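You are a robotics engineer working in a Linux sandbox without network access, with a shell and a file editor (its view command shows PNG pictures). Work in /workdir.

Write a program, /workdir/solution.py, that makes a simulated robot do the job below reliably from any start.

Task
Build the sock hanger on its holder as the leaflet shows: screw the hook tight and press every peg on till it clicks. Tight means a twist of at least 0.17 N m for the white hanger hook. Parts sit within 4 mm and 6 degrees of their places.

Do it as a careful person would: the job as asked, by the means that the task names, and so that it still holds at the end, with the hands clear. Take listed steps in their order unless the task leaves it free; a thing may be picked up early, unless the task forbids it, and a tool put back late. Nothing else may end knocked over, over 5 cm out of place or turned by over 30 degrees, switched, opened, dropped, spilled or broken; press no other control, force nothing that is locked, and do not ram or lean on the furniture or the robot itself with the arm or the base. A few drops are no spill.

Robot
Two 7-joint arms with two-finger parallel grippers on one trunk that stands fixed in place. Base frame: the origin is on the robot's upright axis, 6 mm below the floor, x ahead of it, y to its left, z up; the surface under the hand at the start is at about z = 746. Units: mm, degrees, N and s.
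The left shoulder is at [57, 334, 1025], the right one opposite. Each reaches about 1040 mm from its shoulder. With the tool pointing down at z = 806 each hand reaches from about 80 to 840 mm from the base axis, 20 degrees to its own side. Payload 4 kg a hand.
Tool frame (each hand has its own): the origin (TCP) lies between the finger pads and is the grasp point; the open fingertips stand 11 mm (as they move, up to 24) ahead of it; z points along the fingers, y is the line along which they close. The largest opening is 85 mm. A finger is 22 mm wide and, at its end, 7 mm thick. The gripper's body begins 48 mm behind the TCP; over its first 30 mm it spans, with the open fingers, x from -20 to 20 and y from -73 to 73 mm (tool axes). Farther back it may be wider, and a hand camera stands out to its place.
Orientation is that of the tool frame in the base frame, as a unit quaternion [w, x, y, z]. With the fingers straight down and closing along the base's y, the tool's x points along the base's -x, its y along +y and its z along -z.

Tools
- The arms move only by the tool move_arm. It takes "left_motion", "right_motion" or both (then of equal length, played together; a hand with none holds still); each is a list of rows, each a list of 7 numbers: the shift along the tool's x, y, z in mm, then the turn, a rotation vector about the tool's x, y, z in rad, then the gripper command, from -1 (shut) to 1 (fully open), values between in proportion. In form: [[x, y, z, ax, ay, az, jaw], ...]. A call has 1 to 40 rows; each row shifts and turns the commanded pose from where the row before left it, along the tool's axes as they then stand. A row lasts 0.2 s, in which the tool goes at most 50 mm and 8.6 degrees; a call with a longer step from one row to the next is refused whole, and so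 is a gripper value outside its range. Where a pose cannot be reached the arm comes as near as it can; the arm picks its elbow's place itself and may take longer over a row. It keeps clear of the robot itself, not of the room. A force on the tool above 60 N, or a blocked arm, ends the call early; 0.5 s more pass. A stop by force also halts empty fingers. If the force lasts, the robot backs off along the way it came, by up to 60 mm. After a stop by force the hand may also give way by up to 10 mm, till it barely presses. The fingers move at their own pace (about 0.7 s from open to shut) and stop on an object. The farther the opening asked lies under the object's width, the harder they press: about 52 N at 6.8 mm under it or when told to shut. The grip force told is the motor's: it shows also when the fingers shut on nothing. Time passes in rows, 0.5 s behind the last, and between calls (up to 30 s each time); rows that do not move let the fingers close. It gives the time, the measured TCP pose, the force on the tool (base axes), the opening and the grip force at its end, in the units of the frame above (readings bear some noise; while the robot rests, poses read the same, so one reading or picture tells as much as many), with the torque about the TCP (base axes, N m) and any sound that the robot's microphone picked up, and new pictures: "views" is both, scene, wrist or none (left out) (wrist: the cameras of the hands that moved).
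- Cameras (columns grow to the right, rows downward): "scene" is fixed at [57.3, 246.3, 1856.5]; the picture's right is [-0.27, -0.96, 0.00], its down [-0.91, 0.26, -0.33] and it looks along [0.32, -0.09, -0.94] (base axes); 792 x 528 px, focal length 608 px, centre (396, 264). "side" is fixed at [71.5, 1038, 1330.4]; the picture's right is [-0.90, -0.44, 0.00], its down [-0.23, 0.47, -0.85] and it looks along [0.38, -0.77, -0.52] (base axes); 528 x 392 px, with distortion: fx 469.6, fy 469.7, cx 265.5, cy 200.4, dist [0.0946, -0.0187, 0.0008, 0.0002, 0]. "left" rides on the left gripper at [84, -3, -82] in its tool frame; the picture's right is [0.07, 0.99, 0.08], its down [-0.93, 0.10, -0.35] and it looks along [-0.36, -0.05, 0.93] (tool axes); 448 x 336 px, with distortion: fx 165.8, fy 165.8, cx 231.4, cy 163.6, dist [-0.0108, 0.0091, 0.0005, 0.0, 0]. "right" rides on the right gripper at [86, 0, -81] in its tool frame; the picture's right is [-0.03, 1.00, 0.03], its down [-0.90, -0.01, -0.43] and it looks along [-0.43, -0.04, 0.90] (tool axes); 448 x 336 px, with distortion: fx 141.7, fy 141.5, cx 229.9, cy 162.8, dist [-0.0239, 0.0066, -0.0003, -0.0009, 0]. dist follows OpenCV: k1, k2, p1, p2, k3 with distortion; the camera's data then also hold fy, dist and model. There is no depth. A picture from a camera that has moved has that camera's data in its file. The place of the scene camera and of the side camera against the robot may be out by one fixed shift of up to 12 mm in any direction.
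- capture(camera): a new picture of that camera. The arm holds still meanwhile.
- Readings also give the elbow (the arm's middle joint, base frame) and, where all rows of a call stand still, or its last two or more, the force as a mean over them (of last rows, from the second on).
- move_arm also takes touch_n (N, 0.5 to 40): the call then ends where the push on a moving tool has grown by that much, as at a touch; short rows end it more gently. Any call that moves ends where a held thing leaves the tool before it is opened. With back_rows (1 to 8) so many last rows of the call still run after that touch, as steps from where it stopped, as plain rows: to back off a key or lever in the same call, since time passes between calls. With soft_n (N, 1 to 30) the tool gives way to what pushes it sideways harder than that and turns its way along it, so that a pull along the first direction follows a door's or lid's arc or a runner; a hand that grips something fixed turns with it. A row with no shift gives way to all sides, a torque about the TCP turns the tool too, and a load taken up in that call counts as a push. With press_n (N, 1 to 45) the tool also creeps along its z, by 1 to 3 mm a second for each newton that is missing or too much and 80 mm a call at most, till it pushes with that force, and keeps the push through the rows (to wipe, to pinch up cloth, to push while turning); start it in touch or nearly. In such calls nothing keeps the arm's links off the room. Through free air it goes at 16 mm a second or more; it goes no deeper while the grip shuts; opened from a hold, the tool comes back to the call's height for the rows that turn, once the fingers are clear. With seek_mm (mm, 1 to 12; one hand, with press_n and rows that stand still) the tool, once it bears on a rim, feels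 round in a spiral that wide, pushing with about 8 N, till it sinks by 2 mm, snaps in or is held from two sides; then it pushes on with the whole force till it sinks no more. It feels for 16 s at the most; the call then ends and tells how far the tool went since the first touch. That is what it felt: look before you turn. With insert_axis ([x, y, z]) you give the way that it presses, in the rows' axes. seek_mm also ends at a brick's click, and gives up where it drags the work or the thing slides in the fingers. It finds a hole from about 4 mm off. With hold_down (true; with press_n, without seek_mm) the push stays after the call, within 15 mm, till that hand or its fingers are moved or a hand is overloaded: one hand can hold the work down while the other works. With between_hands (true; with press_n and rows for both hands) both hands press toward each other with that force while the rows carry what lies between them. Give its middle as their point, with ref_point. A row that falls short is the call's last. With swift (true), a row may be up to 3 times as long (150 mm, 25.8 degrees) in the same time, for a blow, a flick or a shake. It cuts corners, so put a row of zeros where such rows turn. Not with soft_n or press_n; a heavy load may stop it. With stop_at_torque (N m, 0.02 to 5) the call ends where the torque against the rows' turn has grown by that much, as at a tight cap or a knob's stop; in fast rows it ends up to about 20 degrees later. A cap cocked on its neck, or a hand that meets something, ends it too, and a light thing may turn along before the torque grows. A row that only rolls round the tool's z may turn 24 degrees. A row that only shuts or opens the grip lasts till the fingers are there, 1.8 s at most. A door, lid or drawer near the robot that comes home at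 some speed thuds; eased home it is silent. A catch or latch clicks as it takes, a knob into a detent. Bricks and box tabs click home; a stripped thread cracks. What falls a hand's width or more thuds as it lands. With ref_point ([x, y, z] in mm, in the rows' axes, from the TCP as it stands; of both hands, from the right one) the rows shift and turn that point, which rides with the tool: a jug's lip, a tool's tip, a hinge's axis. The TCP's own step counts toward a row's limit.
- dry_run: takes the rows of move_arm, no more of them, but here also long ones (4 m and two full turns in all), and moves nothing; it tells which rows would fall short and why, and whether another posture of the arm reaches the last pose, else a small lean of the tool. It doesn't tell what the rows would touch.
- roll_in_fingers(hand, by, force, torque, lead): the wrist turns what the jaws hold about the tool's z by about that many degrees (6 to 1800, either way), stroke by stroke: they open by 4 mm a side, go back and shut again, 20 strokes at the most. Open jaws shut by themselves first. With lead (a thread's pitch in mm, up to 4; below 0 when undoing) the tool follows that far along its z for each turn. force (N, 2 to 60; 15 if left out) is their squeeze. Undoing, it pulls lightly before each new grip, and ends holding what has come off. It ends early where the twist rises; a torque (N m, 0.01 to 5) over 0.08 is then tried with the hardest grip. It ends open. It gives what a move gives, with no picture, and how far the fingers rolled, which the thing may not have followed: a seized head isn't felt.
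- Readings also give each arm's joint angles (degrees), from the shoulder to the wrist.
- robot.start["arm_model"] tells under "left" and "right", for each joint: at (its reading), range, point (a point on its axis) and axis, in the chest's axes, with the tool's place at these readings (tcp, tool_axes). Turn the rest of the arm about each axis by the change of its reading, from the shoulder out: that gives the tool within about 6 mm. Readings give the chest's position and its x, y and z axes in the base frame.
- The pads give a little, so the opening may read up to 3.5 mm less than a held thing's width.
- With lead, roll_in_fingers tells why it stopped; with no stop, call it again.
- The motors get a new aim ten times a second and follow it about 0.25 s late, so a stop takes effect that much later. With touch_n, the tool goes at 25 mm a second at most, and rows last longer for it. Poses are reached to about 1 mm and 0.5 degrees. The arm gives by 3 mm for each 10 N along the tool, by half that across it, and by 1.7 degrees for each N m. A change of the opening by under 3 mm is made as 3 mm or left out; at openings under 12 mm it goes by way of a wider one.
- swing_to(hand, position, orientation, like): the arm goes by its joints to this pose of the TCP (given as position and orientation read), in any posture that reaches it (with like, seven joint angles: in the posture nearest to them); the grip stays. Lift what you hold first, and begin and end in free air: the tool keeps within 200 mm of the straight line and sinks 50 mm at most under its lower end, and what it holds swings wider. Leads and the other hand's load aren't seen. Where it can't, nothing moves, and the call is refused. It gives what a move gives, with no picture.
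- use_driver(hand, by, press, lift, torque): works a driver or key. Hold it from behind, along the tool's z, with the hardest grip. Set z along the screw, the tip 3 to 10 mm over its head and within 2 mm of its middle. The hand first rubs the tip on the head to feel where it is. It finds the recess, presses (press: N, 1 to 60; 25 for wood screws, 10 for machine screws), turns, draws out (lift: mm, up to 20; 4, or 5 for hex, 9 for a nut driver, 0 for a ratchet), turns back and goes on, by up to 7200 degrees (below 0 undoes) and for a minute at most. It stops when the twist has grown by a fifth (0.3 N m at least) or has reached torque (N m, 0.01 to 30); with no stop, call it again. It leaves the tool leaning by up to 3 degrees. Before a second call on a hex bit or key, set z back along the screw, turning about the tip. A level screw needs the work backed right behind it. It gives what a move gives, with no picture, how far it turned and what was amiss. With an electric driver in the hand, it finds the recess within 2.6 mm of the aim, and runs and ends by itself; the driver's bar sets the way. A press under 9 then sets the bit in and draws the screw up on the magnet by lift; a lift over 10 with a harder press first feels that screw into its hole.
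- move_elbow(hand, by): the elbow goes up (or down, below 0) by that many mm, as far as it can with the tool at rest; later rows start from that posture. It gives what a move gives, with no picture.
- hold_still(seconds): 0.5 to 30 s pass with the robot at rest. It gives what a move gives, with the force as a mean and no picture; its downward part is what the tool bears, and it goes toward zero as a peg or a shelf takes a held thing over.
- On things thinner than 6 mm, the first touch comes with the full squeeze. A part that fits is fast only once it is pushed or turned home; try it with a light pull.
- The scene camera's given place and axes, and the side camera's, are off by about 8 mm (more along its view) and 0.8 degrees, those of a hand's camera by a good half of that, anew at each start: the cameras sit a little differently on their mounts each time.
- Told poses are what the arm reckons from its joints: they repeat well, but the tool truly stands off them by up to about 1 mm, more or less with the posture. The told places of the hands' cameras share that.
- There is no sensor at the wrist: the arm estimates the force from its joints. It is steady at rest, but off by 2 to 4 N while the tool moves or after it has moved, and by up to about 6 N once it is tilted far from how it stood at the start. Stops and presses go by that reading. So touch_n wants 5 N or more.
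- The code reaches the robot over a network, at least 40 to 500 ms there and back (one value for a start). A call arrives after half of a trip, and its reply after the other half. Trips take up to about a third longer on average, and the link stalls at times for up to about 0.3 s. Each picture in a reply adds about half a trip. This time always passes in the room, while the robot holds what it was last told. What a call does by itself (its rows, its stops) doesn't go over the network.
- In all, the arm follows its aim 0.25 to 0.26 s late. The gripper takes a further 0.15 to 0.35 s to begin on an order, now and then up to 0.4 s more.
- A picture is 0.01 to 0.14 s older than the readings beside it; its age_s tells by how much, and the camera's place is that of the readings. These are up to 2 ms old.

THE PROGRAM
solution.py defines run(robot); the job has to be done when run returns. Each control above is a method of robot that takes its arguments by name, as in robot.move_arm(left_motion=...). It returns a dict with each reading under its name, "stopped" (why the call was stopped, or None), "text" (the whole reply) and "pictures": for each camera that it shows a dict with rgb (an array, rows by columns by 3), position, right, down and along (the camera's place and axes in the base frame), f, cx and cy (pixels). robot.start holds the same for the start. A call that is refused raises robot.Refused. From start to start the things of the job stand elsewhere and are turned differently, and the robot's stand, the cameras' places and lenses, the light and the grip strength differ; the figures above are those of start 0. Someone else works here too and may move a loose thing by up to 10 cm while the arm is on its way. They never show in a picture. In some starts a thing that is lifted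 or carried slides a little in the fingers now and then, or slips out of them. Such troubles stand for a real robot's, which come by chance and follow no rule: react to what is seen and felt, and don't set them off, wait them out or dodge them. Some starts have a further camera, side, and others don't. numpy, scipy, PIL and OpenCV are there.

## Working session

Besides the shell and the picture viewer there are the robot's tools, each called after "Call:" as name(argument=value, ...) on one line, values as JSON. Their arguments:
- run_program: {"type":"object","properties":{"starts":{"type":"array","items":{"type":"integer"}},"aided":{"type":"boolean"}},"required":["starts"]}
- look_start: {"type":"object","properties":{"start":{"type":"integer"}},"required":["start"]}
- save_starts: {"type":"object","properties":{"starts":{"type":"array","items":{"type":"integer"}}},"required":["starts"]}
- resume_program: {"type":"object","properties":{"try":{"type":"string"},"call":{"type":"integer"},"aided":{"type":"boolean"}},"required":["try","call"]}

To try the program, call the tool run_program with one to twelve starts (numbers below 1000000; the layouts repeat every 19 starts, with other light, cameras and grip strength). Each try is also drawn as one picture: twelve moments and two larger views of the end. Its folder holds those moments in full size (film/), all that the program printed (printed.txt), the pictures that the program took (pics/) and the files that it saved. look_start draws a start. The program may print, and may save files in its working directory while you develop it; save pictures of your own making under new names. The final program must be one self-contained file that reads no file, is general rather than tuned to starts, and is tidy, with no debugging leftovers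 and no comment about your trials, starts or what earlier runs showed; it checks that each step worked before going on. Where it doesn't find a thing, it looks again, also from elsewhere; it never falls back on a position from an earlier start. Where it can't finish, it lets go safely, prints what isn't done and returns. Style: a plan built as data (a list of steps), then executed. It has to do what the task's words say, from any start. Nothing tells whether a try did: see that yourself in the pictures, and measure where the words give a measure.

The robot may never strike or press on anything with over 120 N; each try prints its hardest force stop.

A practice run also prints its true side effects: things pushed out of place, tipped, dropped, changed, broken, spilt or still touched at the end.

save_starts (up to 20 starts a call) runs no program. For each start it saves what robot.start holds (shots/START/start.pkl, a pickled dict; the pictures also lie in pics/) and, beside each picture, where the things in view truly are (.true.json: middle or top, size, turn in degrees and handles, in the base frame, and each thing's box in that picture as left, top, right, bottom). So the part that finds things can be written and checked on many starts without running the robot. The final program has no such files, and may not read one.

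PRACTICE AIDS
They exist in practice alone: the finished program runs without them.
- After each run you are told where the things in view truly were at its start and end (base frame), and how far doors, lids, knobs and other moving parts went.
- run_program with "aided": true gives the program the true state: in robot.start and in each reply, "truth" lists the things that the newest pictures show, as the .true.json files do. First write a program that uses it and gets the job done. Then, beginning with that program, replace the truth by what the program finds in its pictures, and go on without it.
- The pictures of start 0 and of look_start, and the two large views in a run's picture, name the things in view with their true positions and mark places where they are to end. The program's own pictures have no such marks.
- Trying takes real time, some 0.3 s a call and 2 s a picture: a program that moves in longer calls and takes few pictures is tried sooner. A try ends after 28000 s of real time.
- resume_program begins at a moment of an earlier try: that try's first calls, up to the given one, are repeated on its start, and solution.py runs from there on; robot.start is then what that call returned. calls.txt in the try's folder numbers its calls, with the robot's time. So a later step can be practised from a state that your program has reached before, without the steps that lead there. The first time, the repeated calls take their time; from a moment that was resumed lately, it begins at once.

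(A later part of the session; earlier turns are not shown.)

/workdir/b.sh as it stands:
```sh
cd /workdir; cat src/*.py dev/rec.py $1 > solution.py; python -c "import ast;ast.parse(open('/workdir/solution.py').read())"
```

Call:
run_program(starts=[58,61,66,67,68,69,70,71,74,75], aided=true)

```text
start 58: the program ran to its end; ended at 1522 s after 734 calls; force stops 0; side effects: none; picture: runs/033_start58/film.png
truly, at the start (base frame, mm): teal hanger arm middle [552.0, 155.0, 761.0], turned 10.0 degrees; teal hanger arm middle [485.0, 271.0, 761.0], turned 25.0 degrees; teal hanger arm middle [709.0, 191.0, 761.0], turned -4.0 degrees; teal hanger arm middle [469.0, -156.0, 761.0], turned -52.0 degrees; teal hanger arm middle [434.0, 351.0, 761.0], turned 96.0 degrees; teal hanger arm middle [502.0, 502.0, 761.0], turned 145.0 degrees; white hanger hook middle [703.0, -224.0, 781.0], turned -95.0 degrees; pink sock peg middle [756.0, 352.0, 797.0], turned -97.0 degrees; pink sock peg middle [794.0, 244.0, 797.0], turned -97.0 degrees; pink sock peg middle [750.0, 301.0, 797.0], turned -97.0 degrees; pink sock peg middle [536.0, -371.0, 797.0], turned -90.0 degrees; pink sock peg middle [743.0, 250.0, 797.0], turned -97.0 degrees; pink sock peg middle [534.0, -269.0, 797.0], turned -90.0 degrees; yellow sock peg middle [483.0, -270.0, 797.0], turned -89.0 degrees; yellow sock peg middle [807.0, 345.0, 797.0], turned -96.0 degrees; yellow sock peg middle [484.0, -321.0, 797.0], turned -89.0 degrees
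truly, at the end (base frame, mm): teal hanger arm middle [686.0, -47.0, 851.0], turned -30.0 degrees; teal hanger arm middle [685.0, 35.0, 851.0], turned 30.0 degrees; teal hanger arm middle [615.0, 76.0, 851.0], turned 89.0 degrees; teal hanger arm middle [614.0, -90.0, 851.0], turned -89.0 degrees; teal hanger arm middle [542.0, 34.0, 851.0], turned 150.0 degrees; teal hanger arm middle [543.0, -48.0, 851.0], turned -150.0 degrees; white hanger hook middle [614.0, -7.0, 916.0], turned 101.0 degrees; pink sock peg middle [535.0, 43.0, 825.0], turned 150.0 degrees; pink sock peg middle [610.0, -100.0, 825.0], turned -90.0 degrees; pink sock peg middle [531.0, -50.0, 825.0], turned -150.0 degrees; pink sock peg middle [693.0, -57.0, 825.0], turned -29.0 degrees; pink sock peg middle [620.0, 87.0, 825.0], turned 90.0 degrees; pink sock peg middle [697.0, 37.0, 825.0], turned 31.0 degrees; yellow sock peg middle [735.0, 59.0, 825.0], turned 32.0 degrees; yellow sock peg middle [497.0, 65.0, 825.0], turned 152.0 degrees; yellow sock peg middle [494.0, -72.0, 825.0], turned -152.0 degrees
The hanger is built.

start 61: the program ran to its end; ended at 1964 s after 691 calls; force stops 0; side effects: hanger pink2 was dropped, not set down; picture: runs/033_start61/film.png
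truly, at the start (base frame, mm): teal hanger arm middle [400.0, 376.0, 747.0], turned -167.0 degrees; teal hanger arm middle [294.0, 281.0, 747.0], turned -112.0 degrees; teal hanger arm middle [400.0, 474.0, 747.0], turned 9.0 degrees; teal hanger arm middle [519.0, 343.0, 747.0], turned -8.0 degrees; teal hanger arm middle [548.0, 437.0, 747.0], turned 2.0 degrees; teal hanger arm middle [316.0, 610.0, 747.0], turned 83.0 degrees; white hanger hook middle [455.0, 598.0, 769.0], turned 36.0 degrees; yellow sock peg middle [624.0, -120.0, 785.0], turned -98.0 degrees; yellow sock peg middle [382.0, -88.0, 785.0], turned -83.0 degrees; yellow sock peg middle [617.0, -173.0, 785.0], turned -98.0 degrees; yellow sock peg middle [396.0, -194.0, 785.0], turned -83.0 degrees; yellow sock peg middle [343.0, -201.0, 785.0], turned -83.0 degrees; yellow sock peg middle [564.0, -167.0, 785.0], turned -98.0 degrees; pink sock peg middle [577.0, -60.0, 785.0], turned -97.0 degrees; pink sock peg middle [329.0, -94.0, 785.0], turned -82.0 degrees; pink sock peg middle [630.0, -67.0, 785.0], turned -97.0 degrees
truly, at the end (base frame, mm): teal hanger arm middle [432.0, 251.0, 842.0], turned 91.0 degrees; teal hanger arm middle [358.0, 206.0, 842.0], turned 152.0 degrees; teal hanger arm middle [361.0, 119.0, 842.0], turned -148.0 degrees; teal hanger arm middle [437.0, 78.0, 842.0], turned -88.0 degrees; teal hanger arm middle [511.0, 125.0, 842.0], turned -27.0 degrees; teal hanger arm middle [508.0, 211.0, 842.0], turned 32.0 degrees; white hanger hook middle [434.0, 165.0, 910.0], turned 178.0 degrees; yellow sock peg middle [433.0, 67.0, 815.0], turned -88.0 degrees; yellow sock peg middle [436.0, 263.0, 815.0], turned 93.0 degrees; yellow sock peg middle [350.0, 215.0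, 815.0], turned 153.0 degrees; yellow sock peg middle [349.0, 117.0, 815.0], turned -145.0 degrees; yellow sock peg middle [521.0, 212.0, 815.0], turned 33.0 degrees; yellow sock peg middle [518.0, 115.0, 815.0], turned -26.0 degrees; pink sock peg middle [310.0, 237.0, 815.0], turned 151.0 degrees; pink sock peg middle [560.0, 236.0, 815.0], turned 33.0 degrees; pink sock peg middle [310.0, 92.0, 815.0], turned -144.0 degrees
The hanger is built.

start 66: the program ran to its end; ended at 1958 s after 700 calls; force stops 0; side effects: none; picture: runs/033_start66/film.png
truly, at the start (base frame, mm): teal hanger arm middle [387.0, 174.0, 746.0], turned -9.0 degrees; teal hanger arm middle [408.0, 397.0, 746.0], turned 152.0 degrees; teal hanger arm middle [249.0, 352.0, 746.0], turned 103.0 degrees; teal hanger arm middle [286.0, 98.0, 746.0], turned 175.0 degrees; teal hanger arm middle [559.0, -44.0, 746.0], turned -93.0 degrees; teal hanger arm middle [551.0, 135.0, 746.0], turned -115.0 degrees; white hanger hook middle [361.0, 270.0, 768.0], turned -14.0 degrees; pink sock peg middle [563.0, -231.0, 784.0], turned -128.0 degrees; pink sock peg middle [360.0, -373.0, 784.0], turned -58.0 degrees; pink sock peg middle [302.0, -283.0, 784.0], turned -58.0 degrees; pink sock peg middle [331.0, -328.0, 784.0], turned -58.0 degrees; pink sock peg middle [286.0, -356.0, 784.0], turned -58.0 degrees; pink sock peg middle [315.0, -401.0, 784.0], turned -58.0 degrees; yellow sock peg middle [257.0, -311.0, 784.0], turned -58.0 degrees; yellow sock peg middle [530.0, -273.0, 784.0], turned -128.0 degrees; yellow sock peg middle [497.0, -315.0, 784.0], turned -128.0 degrees
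truly, at the end (base frame, mm): teal hanger arm middle [482.0, -7.0, 841.0], turned 28.0 degrees; teal hanger arm middle [403.0, 37.0, 841.0], turned 93.0 degrees; teal hanger arm middle [482.0, -91.0, 841.0], turned -30.0 degrees; teal hanger arm middle [331.0, -7.0, 841.0], turned 152.0 degrees; teal hanger arm middle [408.0, -135.0, 841.0], turned -89.0 degrees; teal hanger arm middle [332.0, -93.0, 841.0], turned -149.0 degrees; white hanger hook middle [435.0, 168.0, 754.0], turned -51.0 degrees; pink sock peg middle [563.0, -231.0, 784.0], turned -128.0 degrees; pink sock peg middle [360.0, -373.0, 784.0], turned -58.0 degrees; pink sock peg middle [302.0, -283.0, 784.0], turned -58.0 degrees; pink sock peg middle [331.0, -328.0, 784.0], turned -58.0 degrees; pink sock peg middle [286.0, -356.0, 784.0], turned -58.0 degrees; pink sock peg middle [315.0, -401.0, 784.0], turned -58.0 degrees; yellow sock peg middle [257.0, -311.0, 784.0], turned -58.0 degrees; yellow sock peg middle [530.0, -273.0, 784.0], turned -128.0 degrees; yellow sock peg middle [497.0, -315.0, 784.0], turned -128.0 degrees
Not done: set the hook on the hub; screw the hook tight; squ

start 67: the program ran to its end; ended at 2194 s after 981 calls; force stops 0; side effects: none; picture: runs/033_start67/film.png
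truly, at the start (base frame, mm): teal hanger arm middle [358.0, 122.0, 756.0], turned 68.0 degrees; teal hanger arm middle [370.0, 249.0, 756.0], turned 3.0 degrees; teal hanger arm middle [414.0, 313.0, 756.0], turned 0.0 degrees; teal hanger arm middle [493.0, 158.0, 756.0], turned -3.0 degrees; teal hanger arm middle [546.0, 242.0, 756.0], turned -5.0 degrees; teal hanger arm middle [370.0, 381.0, 756.0], turned 10.0 degrees; white hanger hook middle [515.0, 441.0, 777.0], turned 69.0 degrees; pink sock peg middle [382.0, -239.0, 792.0], turned -101.0 degrees; pink sock peg middle [581.0, -188.0, 792.0], turned -76.0 degrees; pink sock peg middle [422.0, -301.0, 792.0], turned -101.0 degrees; pink sock peg middle [594.0, -239.0, 792.0], turned -76.0 degrees; pink sock peg middle [531.0, -201.0, 792.0], turned -76.0 degrees; pink sock peg middle [607.0, -290.0, 792.0], turned -76.0 degrees; yellow sock peg middle [393.0, -188.0, 792.0], turned -102.0 degrees; yellow sock peg middle [444.0, -199.0, 792.0], turned -102.0 degrees; yellow sock peg middle [433.0, -250.0, 792.0], turned -102.0 degrees
truly, at the end (base frame, mm): teal hanger arm middle [498.0, -81.0, 849.0], turned -89.0 degrees; teal hanger arm middle [569.0, 47.0, 849.0], turned 30.0 degrees; teal hanger arm middle [423.0, 46.0, 849.0], turned 151.0 degrees; teal hanger arm middle [571.0, -36.0, 849.0], turned -29.0 degrees; teal hanger arm middle [424.0, -40.0, 849.0], turned -148.0 degrees; teal hanger arm middle [496.0, 89.0, 849.0], turned 90.0 degrees; white hanger hook middle [496.0, 4.0, 915.0], turned 9.0 degrees; pink sock peg middle [493.0, -92.0, 822.0], turned -88.0 degrees; pink sock peg middle [581.0, 49.0, 822.0], turned 30.0 degrees; pink sock peg middle [578.0, -46.0, 822.0], turned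 -29.0 degrees; pink sock peg middle [415.0, 56.0, 822.0], turned 151.0 degrees; pink sock peg middle [501.0, 100.0, 822.0], turned 90.0 degrees; pink sock peg middle [412.0, -41.0, 822.0], turned -148.0 degrees; yellow sock peg middle [500.0, 146.0, 822.0], turned 93.0 degrees; yellow sock peg middle [621.0, 71.0, 822.0], turned 32.0 degrees; yellow sock peg middle [374.0, -65.0, 822.0], turned -149.0 degrees
The hanger is built.

start 68: the program ran to its end; ended at 1638 s after 588 calls; force stops 0; side effects: hanger top on the floor; picture: runs/033_start68/film.png
truly, at the start (base frame, mm): teal hanger arm middle [412.0, 274.0, 750.0], turned -60.0 degrees; teal hanger arm middle [440.0, 455.0, 750.0], turned 45.0 degrees; teal hanger arm middle [501.0, 349.0, 750.0], turned -12.0 degrees; teal hanger arm middle [639.0, 268.0, 750.0], turned -104.0 degrees; teal hanger arm middle [746.0, 415.0, 750.0], turned -60.0 degrees; teal hanger arm middle [560.0, 248.0, 750.0], turned -70.0 degrees; white hanger hook middle [537.0, 423.0, 794.0], turned -52.0 degrees; pink sock peg middle [366.0, -123.0, 787.0], turned -102.0 degrees; pink sock peg middle [394.0, -238.0, 787.0], turned -103.0 degrees; pink sock peg middle [495.0, -308.0, 787.0], turned -122.0 degrees; pink sock peg middle [417.0, -135.0, 787.0], turned -103.0 degrees; pink sock peg middle [451.0, -279.0, 787.0], turned -122.0 degrees; pink sock peg middle [523.0, -263.0, 787.0], turned -122.0 degrees; yellow sock peg middle [507.0, -191.0, 787.0], turned -123.0 degrees; yellow sock peg middle [479.0, -235.0, 787.0], turned -123.0 degrees; yellow sock peg middle [354.0, -175.0, 787.0], turned -103.0 degrees
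truly, at the end (base frame, mm): teal hanger arm middle [525.0, -24.0, 843.0], turned -96.0 degrees; teal hanger arm middle [610.0, 96.0, 843.0], turned 24.0 degrees; teal hanger arm middle [602.0, 12.0, 843.0], turned -36.0 degrees; teal hanger arm middle [540.0, 145.0, 843.0], turned 84.0 degrees; teal hanger arm middle [464.0, 110.0, 843.0], turned 144.0 degrees; teal hanger arm middle [458.0, 21.0, 842.0], turned -151.0 degrees; white hanger hook middle [795.0, -288.0, 18.0], turned 119.0 degrees; pink sock peg middle [365.0, -123.0, 787.0], turned -103.0 degrees; pink sock peg middle [394.0, -238.0, 787.0], turned -103.0 degrees; pink sock peg middle [495.0, -308.0, 787.0], turned -122.0 degrees; pink sock peg middle [417.0, -135.0, 787.0], turned -103.0 degrees; pink sock peg middle [451.0, -279.0, 787.0], turned -122.0 degrees; pink sock peg middle [523.0, -263.0, 787.0], turned -122.0 degrees; yellow sock peg middle [507.0, -191.0, 787.0], turned -123.0 degrees; yellow sock peg middle [479.0, -235.0, 787.0], turned -123.0 degrees; yellow sock peg middle [354.0, -175.0, 787.0], turned -103.0 degrees
Not done: set the hook on the hub; screw the hook tight; squ

start 69: the program ran to its end; ended at 1735 s after 707 calls; force stops 0; side effects: none; picture: runs/033_start69/film.png
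truly, at the start (base frame, mm): teal hanger arm middle [377.0, 243.0, 740.0], turned -9.0 degrees; teal hanger arm middle [389.0, 303.0, 740.0], turned -12.0 degrees; teal hanger arm middle [347.0, 382.0, 740.0], turned 16.0 degrees; teal hanger arm middle [590.0, 260.0, 740.0], turned -166.0 degrees; teal hanger arm middle [591.0, 323.0, 740.0], turned -1.0 degrees; teal hanger arm middle [605.0, 181.0, 740.0], turned -19.0 degrees; white hanger hook middle [615.0, -149.0, 760.0], turned -111.0 degrees; pink sock peg middle [458.0, 522.0, 774.0], turned 139.0 degrees; pink sock peg middle [472.0, -254.0, 774.0], turned -62.0 degrees; pink sock peg middle [449.0, -212.0, 774.0], turned -63.0 degrees; pink sock peg middle [407.0, -235.0, 774.0], turned -63.0 degrees; pink sock peg middle [416.0, 621.0, 774.0], turned 139.0 degrees; pink sock peg middle [421.0, 553.0, 774.0], turned 139.0 degrees; yellow sock peg middle [452.0, 590.0, 774.0], turned 141.0 degrees; yellow sock peg middle [426.0, -170.0, 774.0], turned -62.0 degrees; yellow sock peg middle [384.0, 585.0, 774.0], turned 141.0 degrees
truly, at the end (base frame, mm): teal hanger arm middle [474.0, 145.0, 826.0], turned 95.0 degrees; teal hanger arm middle [552.0, 35.0, 826.0], turned -24.0 degrees; teal hanger arm middle [544.0, 113.0, 826.0], turned 36.0 degrees; teal hanger arm middle [411.0, 100.0, 826.0], turned 154.0 degrees; teal hanger arm middle [418.0, 23.0, 826.0], turned -145.0 degrees; teal hanger arm middle [489.0, -10.0, 826.0], turned -84.0 degrees; white hanger hook middle [481.0, 67.0, 887.0], turned 136.0 degrees; pink sock peg middle [478.0, 155.0, 801.0], turned 95.0 degrees; pink sock peg middle [404.0, 109.0, 801.0], turned 154.0 degrees; pink sock peg middle [407.0, 20.0, 801.0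], turned -145.0 degrees; pink sock peg middle [485.0, -20.0, 801.0], turned -86.0 degrees; pink sock peg middle [559.0, 27.0, 801.0], turned -24.0 degrees; pink sock peg middle [555.0, 115.0, 801.0], turned 35.0 degrees; yellow sock peg middle [589.0, 140.0, 801.0], turned 36.0 degrees; yellow sock peg middle [373.0, -4.0, 801.0], turned -146.0 degrees; yellow sock peg middle [474.0, 197.0, 801.0], turned 95.0 degrees
The hanger is built.

start 70: the program ran to its end; ended at 2769 s after 965 calls; force stops 0; side effects: none; picture: runs/033_start70/film.png
truly, at the start (base frame, mm): teal hanger arm middle [489.0, 55.0, 757.0], turned -21.0 degrees; teal hanger arm middle [505.0, 115.0, 757.0], turned 3.0 degrees; teal hanger arm middle [495.0, 206.0, 757.0], turned -17.0 degrees; teal hanger arm middle [725.0, 89.0, 757.0], turned -33.0 degrees; teal hanger arm middle [597.0, 188.0, 757.0], turned 88.0 degrees; teal hanger arm middle [865.0, 238.0, 757.0], turned -7.0 degrees; white hanger hook middle [664.0, -379.0, 777.0], turned -108.0 degrees; pink sock peg middle [609.0, -385.0, 792.0], turned -74.0 degrees; pink sock peg middle [586.0, -290.0, 792.0], turned -74.0 degrees; pink sock peg middle [471.0, 368.0, 792.0], turned -117.0 degrees; pink sock peg middle [561.0, -397.0, 792.0], turned -74.0 degrees; pink sock peg middle [536.0, 393.0, 792.0], turned -114.0 degrees; pink sock peg middle [516.0, 348.0, 792.0], turned -114.0 degrees; yellow sock peg middle [538.0, -301.0, 792.0], turned -76.0 degrees; yellow sock peg middle [451.0, 323.0, 792.0], turned -116.0 degrees; yellow sock peg middle [491.0, 413.0, 792.0], turned -116.0 degrees
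truly, at the end (base frame, mm): teal hanger arm middle [580.0, -149.0, 844.0], turned -143.0 degrees; teal hanger arm middle [653.0, -180.0, 844.0], turned -84.0 degrees; teal hanger arm middle [636.0, -22.0, 844.0], turned 96.0 degrees; teal hanger arm middle [571.0, -69.0, 844.0], turned 157.0 degrees; teal hanger arm middle [709.0, -54.0, 844.0], turned 36.0 degrees; teal hanger arm middle [717.0, -133.0, 844.0], turned -24.0 degrees; white hanger hook middle [644.0, -101.0, 907.0], turned 61.0 degrees; pink sock peg middle [563.0, -62.0, 819.0], turned 156.0 degrees; pink sock peg middle [569.0, -151.0, 819.0], turned -144.0 degrees; pink sock peg middle [639.0, -11.0, 819.0], turned 95.0 degrees; pink sock peg middle [724.0, -142.0, 819.0], turned -22.0 degrees; pink sock peg middle [720.0, -51.0, 819.0], turned 37.0 degrees; pink sock peg middle [649.0, -191.0, 819.0], turned -84.0 degrees; yellow sock peg middle [535.0, -177.0, 819.0], turned -143.0 degrees; yellow sock peg middle [754.0, -27.0, 819.0], turned 36.0 degrees; yellow sock peg middle [524.0, -45.0, 819.0], turned 157.0 degrees
The hanger is built.

start 71: the program ran to its end; ended at 2086 s after 788 calls; force stops 0; side effects: none; picture: runs/033_start71/film.png
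truly, at the start (base frame, mm): teal hanger arm middle [662.0, 182.0, 760.0], turned -12.0 degrees; teal hanger arm middle [586.0, 263.0, 760.0], turned 7.0 degrees; teal hanger arm middle [478.0, 148.0, 760.0], turned -87.0 degrees; teal hanger arm middle [758.0, 333.0, 760.0], turned 171.0 degrees; teal hanger arm middle [439.0, 341.0, 760.0], turned 58.0 degrees; teal hanger arm middle [772.0, 186.0, 760.0], turned 92.0 degrees; white hanger hook middle [549.0, -335.0, 782.0], turned 116.0 degrees; pink sock peg middle [590.0, 405.0, 798.0], turned 118.0 degrees; pink sock peg middle [770.0, -283.0, 798.0], turned -101.0 degrees; pink sock peg middle [568.0, 331.0, 798.0], turned 118.0 degrees; pink sock peg middle [760.0, -337.0, 798.0], turned -101.0 degrees; pink sock peg middle [696.0, -380.0, 798.0], turned -101.0 degrees; pink sock peg middle [750.0, -390.0, 798.0], turned -101.0 degrees; yellow sock peg middle [706.0, -326.0, 798.0], turned -101.0 degrees; yellow sock peg middle [616.0, 357.0, 798.0], turned 118.0 degrees; yellow sock peg middle [717.0, -273.0, 798.0], turned -101.0 degrees
truly, at the end (base frame, mm): teal hanger arm middle [632.0, -104.0, 857.0], turned -85.0 degrees; teal hanger arm middle [704.0, -52.0, 857.0], turned -23.0 degrees; teal hanger arm middle [552.0, -69.0, 857.0], turned -144.0 degrees; teal hanger arm middle [543.0, 19.0, 857.0], turned 156.0 degrees; teal hanger arm middle [695.0, 36.0, 857.0], turned 36.0 degrees; teal hanger arm middle [615.0, 71.0, 857.0], turned 95.0 degrees; white hanger hook middle [623.0, -16.0, 926.0], turned 127.0 degrees; pink sock peg middle [707.0, 39.0, 829.0], turned 36.0 degrees; pink sock peg middle [539.0, -72.0, 829.0], turned -132.0 degrees; pink sock peg middle [534.0, 29.0,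 829.0], turned 158.0 degrees; pink sock peg middle [619.0, 83.0, 829.0], turned 95.0 degrees; pink sock peg middle [628.0, -116.0, 829.0], turned -84.0 degrees; pink sock peg middle [713.0, -60.0, 829.0], turned -24.0 degrees; yellow sock peg middle [632.0, -163.0, 829.0], turned -84.0 degrees; yellow sock peg middle [491.0, 48.0, 829.0], turned 157.0 degrees; yellow sock peg middle [502.0, -100.0, 829.0], turned -144.0 degrees
Not done: press on outer peg 6; leave the hanger square on i

start 74: the program ran to its end; ended at 1952 s after 769 calls; force stops 0; side effects: none; picture: runs/033_start74/film.png
truly, at the start (base frame, mm): teal hanger arm middle [436.0, 297.0, 758.0], turned 5.0 degrees; teal hanger arm middle [465.0, 214.0, 758.0], turned -25.0 degrees; teal hanger arm middle [357.0, 357.0, 758.0], turned 9.0 degrees; teal hanger arm middle [519.0, 247.0, 758.0], turned -3.0 degrees; teal hanger arm middle [630.0, 53.0, 758.0], turned 97.0 degrees; teal hanger arm middle [496.0, 409.0, 758.0], turned -129.0 degrees; white hanger hook middle [331.0, -94.0, 779.0], turned 100.0 degrees; pink sock peg middle [590.0, 400.0, 795.0], turned -56.0 degrees; pink sock peg middle [548.0, -250.0, 795.0], turned 118.0 degrees; pink sock peg middle [572.0, -297.0, 795.0], turned 118.0 degrees; pink sock peg middle [663.0, 386.0, 795.0], turned -56.0 degrees; pink sock peg middle [692.0, 342.0, 795.0], turned -56.0 degrees; pink sock peg middle [571.0, -179.0, 795.0], turned 118.0 degrees; yellow sock peg middle [634.0, 430.0, 795.0], turned -57.0 degrees; yellow sock peg middle [649.0, 313.0, 795.0], turned -57.0 degrees; yellow sock peg middle [595.0, -226.0, 795.0], turned 117.0 degrees
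truly, at the end (base frame, mm): teal hanger arm middle [528.0, 100.0, 851.0], turned 28.0 degrees; teal hanger arm middle [448.0, -25.0, 851.0], turned -93.0 degrees; teal hanger arm middle [377.0, 20.0, 852.0], turned -152.0 degrees; teal hanger arm middle [524.0, 16.0, 851.0], turned -31.0 degrees; teal hanger arm middle [454.0, 145.0, 851.0], turned 89.0 degrees; teal hanger arm middle [380.0, 106.0, 851.0], turned 147.0 degrees; white hanger hook middle [452.0, 60.0, 918.0], turned 88.0 degrees; pink sock peg middle [443.0, -36.0, 825.0], turned -93.0 degrees; pink sock peg middle [374.0, 116.0, 825.0], turned 146.0 degrees; pink sock peg middle [366.0, 19.0, 825.0], turned -152.0 degrees; pink sock peg middle [531.0, 6.0, 825.0], turned -31.0 degrees; pink sock peg middle [459.0, 156.0, 825.0], turned 89.0 degrees; pink sock peg middle [540.0, 101.0, 825.0], turned 29.0 degrees; yellow sock peg middle [326.0, -3.0, 825.0], turned -152.0 degrees; yellow sock peg middle [570.0, -18.0, 825.0], turned -31.0 degrees; yellow sock peg middle [460.0, 202.0, 825.0], turned 93.0 degrees
The hanger is built.

start 75: the program ran to its end; ended at 1904 s after 863 calls; force stops 0; side effects: none; picture: runs/033_start75/film.png
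truly, at the start (base frame, mm): teal hanger arm middle [414.0, 113.0, 742.0], turned -6.0 degrees; teal hanger arm middle [405.0, 210.0, 742.0], turned 8.0 degrees; teal hanger arm middle [386.0, 330.0, 742.0], turned 82.0 degrees; teal hanger arm middle [554.0, 210.0, 742.0], turned -104.0 degrees; teal hanger arm middle [365.0, -139.0, 742.0], turned -30.0 degrees; teal hanger arm middle [653.0, 128.0, 742.0], turned -74.0 degrees; white hanger hook middle [571.0, -232.0, 763.0], turned 79.0 degrees; pink sock peg middle [390.0, -361.0, 778.0], turned -75.0 degrees; pink sock peg middle [363.0, -261.0, 778.0], turned -75.0 degrees; pink sock peg middle [340.0, -375.0, 778.0], turned -75.0 degrees; pink sock peg middle [481.0, 448.0, 778.0], turned 7.0 degrees; pink sock peg middle [313.0, -274.0, 778.0], turned -75.0 degrees; pink sock peg middle [533.0, 454.0, 778.0], turned 7.0 degrees; yellow sock peg middle [436.0, 390.0, 778.0], turned 7.0 degrees; yellow sock peg middle [430.0, 441.0, 778.0], turned 7.0 degrees; yellow sock peg middle [377.0, -311.0, 778.0], turned -75.0 degrees
truly, at the end (base frame, mm): teal hanger arm middle [474.0, -117.0, 834.0], turned -93.0 degrees; teal hanger arm middle [485.0, 50.0, 834.0], turned 85.0 degrees; teal hanger arm middle [554.0, 4.0, 834.0], turned 26.0 degrees; teal hanger arm middle [409.0, 13.0, 834.0], turned 147.0 degrees; teal hanger arm middle [549.0, -79.0, 834.0], turned -33.0 degrees; teal hanger arm middle [404.0, -71.0, 834.0], turned -153.0 degrees; white hanger hook middle [479.0, -33.0, 900.0], turned -118.0 degrees; pink sock peg middle [491.0, 61.0, 807.0], turned 85.0 degrees; pink sock peg middle [392.0, -72.0, 807.0], turned -152.0 degrees; pink sock peg middle [556.0, -89.0, 807.0], turned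 -33.0 degrees; pink sock peg middle [402.0, 23.0, 807.0], turned 148.0 degrees; pink sock peg middle [469.0, -128.0, 807.0], turned -93.0 degrees; pink sock peg middle [566.0, 4.0, 807.0], turned 26.0 degrees; yellow sock peg middle [364.0, 48.0, 807.0], turned 146.0 degrees; yellow sock peg middle [352.0, -92.0, 807.0], turned -154.0 degrees; yellow sock peg middle [593.0, -114.0, 807.0], turned -33.0 degrees
The hanger is built.
```

```bash
cd /workdir; sh b.sh; ls runs | tail -15; python sm.py '033_start66' 'hook' | cut -c1-260 | head -80
```

```text
032_start56
032_start60
032_start61
032_start63
032_start64
033_start58
033_start61
033_start66
033_start67
033_start68
033_start69
033_start70
033_start71
033_start74
033_start75
== 033_start66
set hook on hub 0 32s l48w9 !! FORCED
set hook on hub 1 173s L L L L l108w19SPOT L L L r0w9 !! the hook holds fast
set hook on hub 2 173s L L L L L L L L L L L L L L L L L L L !! not found: 1 hook
set hook on hub 3 136s L L L L L L L L L L L L L L L L !! not found: 1 hook
set hook on hub 4 173s L L L L L L L L L L L L L L L !! not found: 1 hook
set hook on hub 5 140s L L L L L L L L L L L L L L L !! not found: 1 hook
set hook on hub 6 140s L L L L L L L L L L L L L L L L !! not found: 1 hook
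set hook on hub 7 198s L L L L L L L L L L L L L L L !! not found: 1 hook
```

```bash
cd /workdir; cat src/90_job.py
```

```text
# ---------------------------------------------------------------- the job

class Job:
    """The steps of the work. Each may be called again after trouble."""

    def __init__(self, robot):
        self.rig = Rig(robot)
        self.shots = [self.rig.shot(camera, picture) for camera, picture in robot.start["pictures"].items()]
        self.bench = self.mover = self.planner = self.fitter = self.colours = None
        self.holders, self.attempt = [], 0

    def find_holder(self):
        rig = self.rig
        if self.attempt:
            for hand in HANDS:
                aside = upright([330 + 60 * self.attempt, 330 * SIDE[hand], NOMINAL_TABLE + 420], 0) @ FINGERS_DOWN
                rig.swing(hand, aside, rig.arms[hand].best([aside])[0])
            self.shots = [rig.capture(shot.name) for shot in self.shots]
        self.bench = Bench(shift(*spot_holder(self.shots)), 1.0, self.shots)
        unknown = Shape([box(-280, 300, -600, 600, 0, 5)], grain=20)
        self.bench.things.append(Thing("all that may stand about", unknown, "white", self.bench.hub.pose))
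        self.mover, self.shots = Mover(rig, self.bench), []

    def survey(self, hand):
        """Look at the leaflet, at the holder from all sides, which also trues the camera, and at the hand's side of the table."""
        rig, bench, look = self.rig, self.bench, self.mover.look
        hub, side, way = bench.hub.pose[:3, 3], SIDE[hand], -np.copysign(1, rig.joints(hand)[6])
        home = heading(rig.arms[hand].shoulder - hub) + 12 * self.attempt
        shots = look(hand, apply(bench.face, [-40 * side, 140, 0]), 290, 150 * way, -35 * bench.leaflet.pose[:3, 0])
        round_hub = [shot for roll, bearing, lean in [(135, 70, 22), (45, 25, 22), (-45, -25, 22), (-135, -70, 22), (-70, 0, 0)]
                     for shot in look(hand, hub, 220, roll * way, lean * turn((home + bearing) * Z)[:3, 0])]
        pose, scale, fix, share = measure_holder(round_hub, hub)
        if share < 0.75:
            raise Trouble("the holder's outline does not fit the pictures")
        rig.fix[hand], bench.hub.pose = fix, pose
        self.holders.append((pose, scale))
        for shot in shots + round_hub:
            shot.pose = shot.told @ fix
        self.shots += shots + round_hub + self.look_over(hand)

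    def look_over(self, hand):
        places = [(-60, 230), (150, 230), (150, 430), (-60, 430)]
        return [shot for x, y in places for shot in
                self.mover.look(hand, self.bench.hub.pose[:3, 3] + [x, SIDE[hand] * y, -80], 330, 50 * wrap(self.attempt, 3))]

    def read_leaflet(self):
        if self.attempt:
            self.shots += self.mover.look(HANDS[self.attempt % 2], apply(self.bench.face, [0, 100, 0]), 230, 90,
                                          -35 * self.bench.leaflet.pose[:3, 0])
        poses, scales = zip(*self.holders)
        self.bench = Bench(between(poses[0], poses[-1], 0.5), np.mean(scales), self.shots)
        self.colours = peg_colours(self.shots, self.bench.face)
        self.bench.take_stock(self.shots)
        self.bench.leads += self.bench.traces(self.shots)
        self.mover.bench = self.bench
        self.planner = Planner(self.mover)
        self.fitter = Fitter(self.planner)

    def inspect(self, place):
        """Search close pictures of a place from all sides."""
        shots = []
        for hand in sorted(HANDS, key=lambda hand: -SIDE[hand] * place[1]):
            if len(shots) < 3:
                self.rig.grip(hand, OPEN)
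                home = heading(self.rig.arms[hand].shoulder - place)
                for bearing in np.r_[-115, -40, 40, 115] + 15 * wrap(self.attempt, 3):
                    shots += self.mover.look(hand, place, 240, bearing, 38 * turn((home + bearing) * Z)[:3, 0])
        if shots:
            self.bench.search_round(place, shots)

    def follow_leads(self):
        leads, self.bench.leads, done = self.bench.leads, [], []
        for lead in leads:
            if self.bench.missing() and all(np.linalg.norm(lead - other) > 90 for other in done):
                self.inspect(lead)
                done.append(lead)

    def find_parts(self):
        """Look for what is missing: where it was lost, then all over the table, then wherever its colour shows."""
        bench, shots = self.bench, []
        self.follow_leads()
        for hand in sorted(HANDS, key=self.mover.parked.__contains__):
            if bench.missing():
                self.rig.grip(hand, OPEN)
                shots += self.look_over(hand)
                if shots:
                    bench.take_stock(shots)
        if shots:
            bench.leads += bench.traces(shots)
            self.follow_leads()
        if bench.missing():
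            raise Trouble("not found: " + ", ".join(f"{count} {name}" for name, _, count in bench.missing()))

    def fit(self, name, colour, count):
        """Carry parts of a kind to their seats till `count` of them are there."""
        for _ in range(8):
            self.find_parts()
            things = self.bench.named(name, colour)
            loose = [thing for thing in things if not thing.seat]
            if len(things) - len(loose) >= count:
                return
            self.fitter.carry_out(self.planner.choose(loose, self.bench.free_seats(colour)))
        raise Trouble(f"the {name} does not get to its seat")

    def screw_hook(self):
        if self.attempt:
            for hook in self.bench.named("hook"):
                self.bench.forget(hook)
        self.fit("hook", "plastic", 1)
        self.fitter.screw(*self.bench.named("hook"))

    def square_hanger(self):
        """Screwing and pressing turn the hanger a little on its holder: set the arms back over the posts."""
        bench, arms = self.bench, self.bench.named("arm")
        for _ in range(9):
            hand = min(HANDS, key=self.mover.parked.__contains__) if self.attempt < 2 else HANDS[self.attempt % 2]
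            self.rig.grip(hand, OPEN)
            shots = [shot for roll in (60, -60) for shot in self.mover.look(hand, bench.hub.pose[:3, 3], 270, roll + 15 * self.attempt)]
            if not shots or sum(self.fitter.sight(arm, shots) is None for arm in arms) > 2:
                raise Trouble("the arms are not seen in their places")
            worst = max(arms, key=lambda arm: abs(bench.skew(arm)))
            if abs(bench.skew(worst)) < min(1.8 + 0.4 * self.attempt, 3):
                return
            self.fitter.square(worst)

    def fit_peg(self, pin, count):
        bench, colour = self.bench, self.colours[pin]
        bench.seats.setdefault(colour, [Seat(arm, bench.kit.peg_seat(pin)) for arm in bench.named("arm")])
        if max(abs(bench.skew(arm)) for arm in bench.named("arm")) > OFF_POST - 0.5:
            self.find_parts()
            self.square_hanger()
        self.fit("peg", colour, count)
        for peg in bench.named("peg", colour):
            if peg.seat and not peg.seat.clicked:
                self.fitter.press_home(peg)

    def withdraw(self):
        for hand in HANDS if self.mover else ():
            self.mover.park(hand)

    def recover(self):
        """After trouble: put back what is still held, and bring the hands clear, the one that presses harder first."""
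        rig, mover, fitter = self.rig, self.mover, self.fitter
        if not fitter:
            return
        if back := fitter.way_back:
            rise = np.clip(self.bench.table + 330 - rig.aim[back.hand][2, 3], 0, LIFT[back.thing.name])
            back.thing.pose, up = fitter.load_pose(back.hand), shift(z=rise) @ rig.aim[back.hand]
            if rig.gap(back.hand) > 2 and not rig.move(back.hand, [up], step=5, touch_n=14):
                fitter.lay_down(back)
            else:
                fitter.way_back = None
                self.bench.forget(back.thing)
        if fitter.latest:
            self.planner.blame(fitter.latest)
            if not fitter.latest.thing.seat:
                self.bench.forget(fitter.latest.thing)
        for hand in sorted(set(HANDS) - mover.parked, key=lambda hand: -rig.force(hand)[2]):
            fitter.let_go(hand)

    def set_down(self):
        """Lower what could not be put back onto whatever is below it."""
        for hand in list(self.mover.loads) if self.mover else ():
            self.rig.move(hand, [shift(z=-400) @ self.rig.aim[hand]], step=5, touch_n=6)
            self.fitter.let_go(hand)


Step = namedtuple("Step", "what do arguments", defaults=[()])
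ATTEMPTS = 8

PLAN = [
    Step("find the holder", Job.find_holder),
    *(Step(f"look round with the {hand} hand", Job.survey, (hand,)) for hand in HANDS),
    Step("read the leaflet", Job.read_leaflet),
    Step("find all parts", Job.find_parts),
    *(Step(f"fit arm {count}", Job.fit, ("arm", "teal", count)) for count in range(1, 7)),
    Step("set the hook on the hub", Job.fit, ("hook", "plastic", 1)),
    Step("screw the hook tight", Job.screw_hook),
    Step("square the hanger for the inner pegs", Job.square_hanger),
    *(Step(f"press on inner peg {count}", Job.fit_peg, (0, count)) for count in range(1, 7)),
    Step("square the hanger for the outer pegs", Job.square_hanger),
    *(Step(f"press on outer peg {count}", Job.fit_peg, (1, count)) for count in range(1, 7)),
    Step("leave the hanger square on its holder", Job.square_hanger),
    Step("take the hands away", Job.withdraw),
]
GIVING_UP = [Job.recover, Job.set_down, Job.withdraw]


def run(robot):
    job = Job(robot)
    for number, step in enumerate(PLAN):
        for job.attempt in range(ATTEMPTS):
            try:
                if job.attempt:
                    job.recover()
                step.do(job, *step.arguments)
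                break
            except (Trouble, robot.Refused) as trouble:
                print(f"Could not {step.what} yet: {trouble}")
        else:
            for action in GIVING_UP:
                with suppress(Trouble, robot.Refused):
                    action(job)
            print("Not done: " + "; ".join(step.what for step in PLAN[number:]))
            return
    print("The hanger is built.")
```

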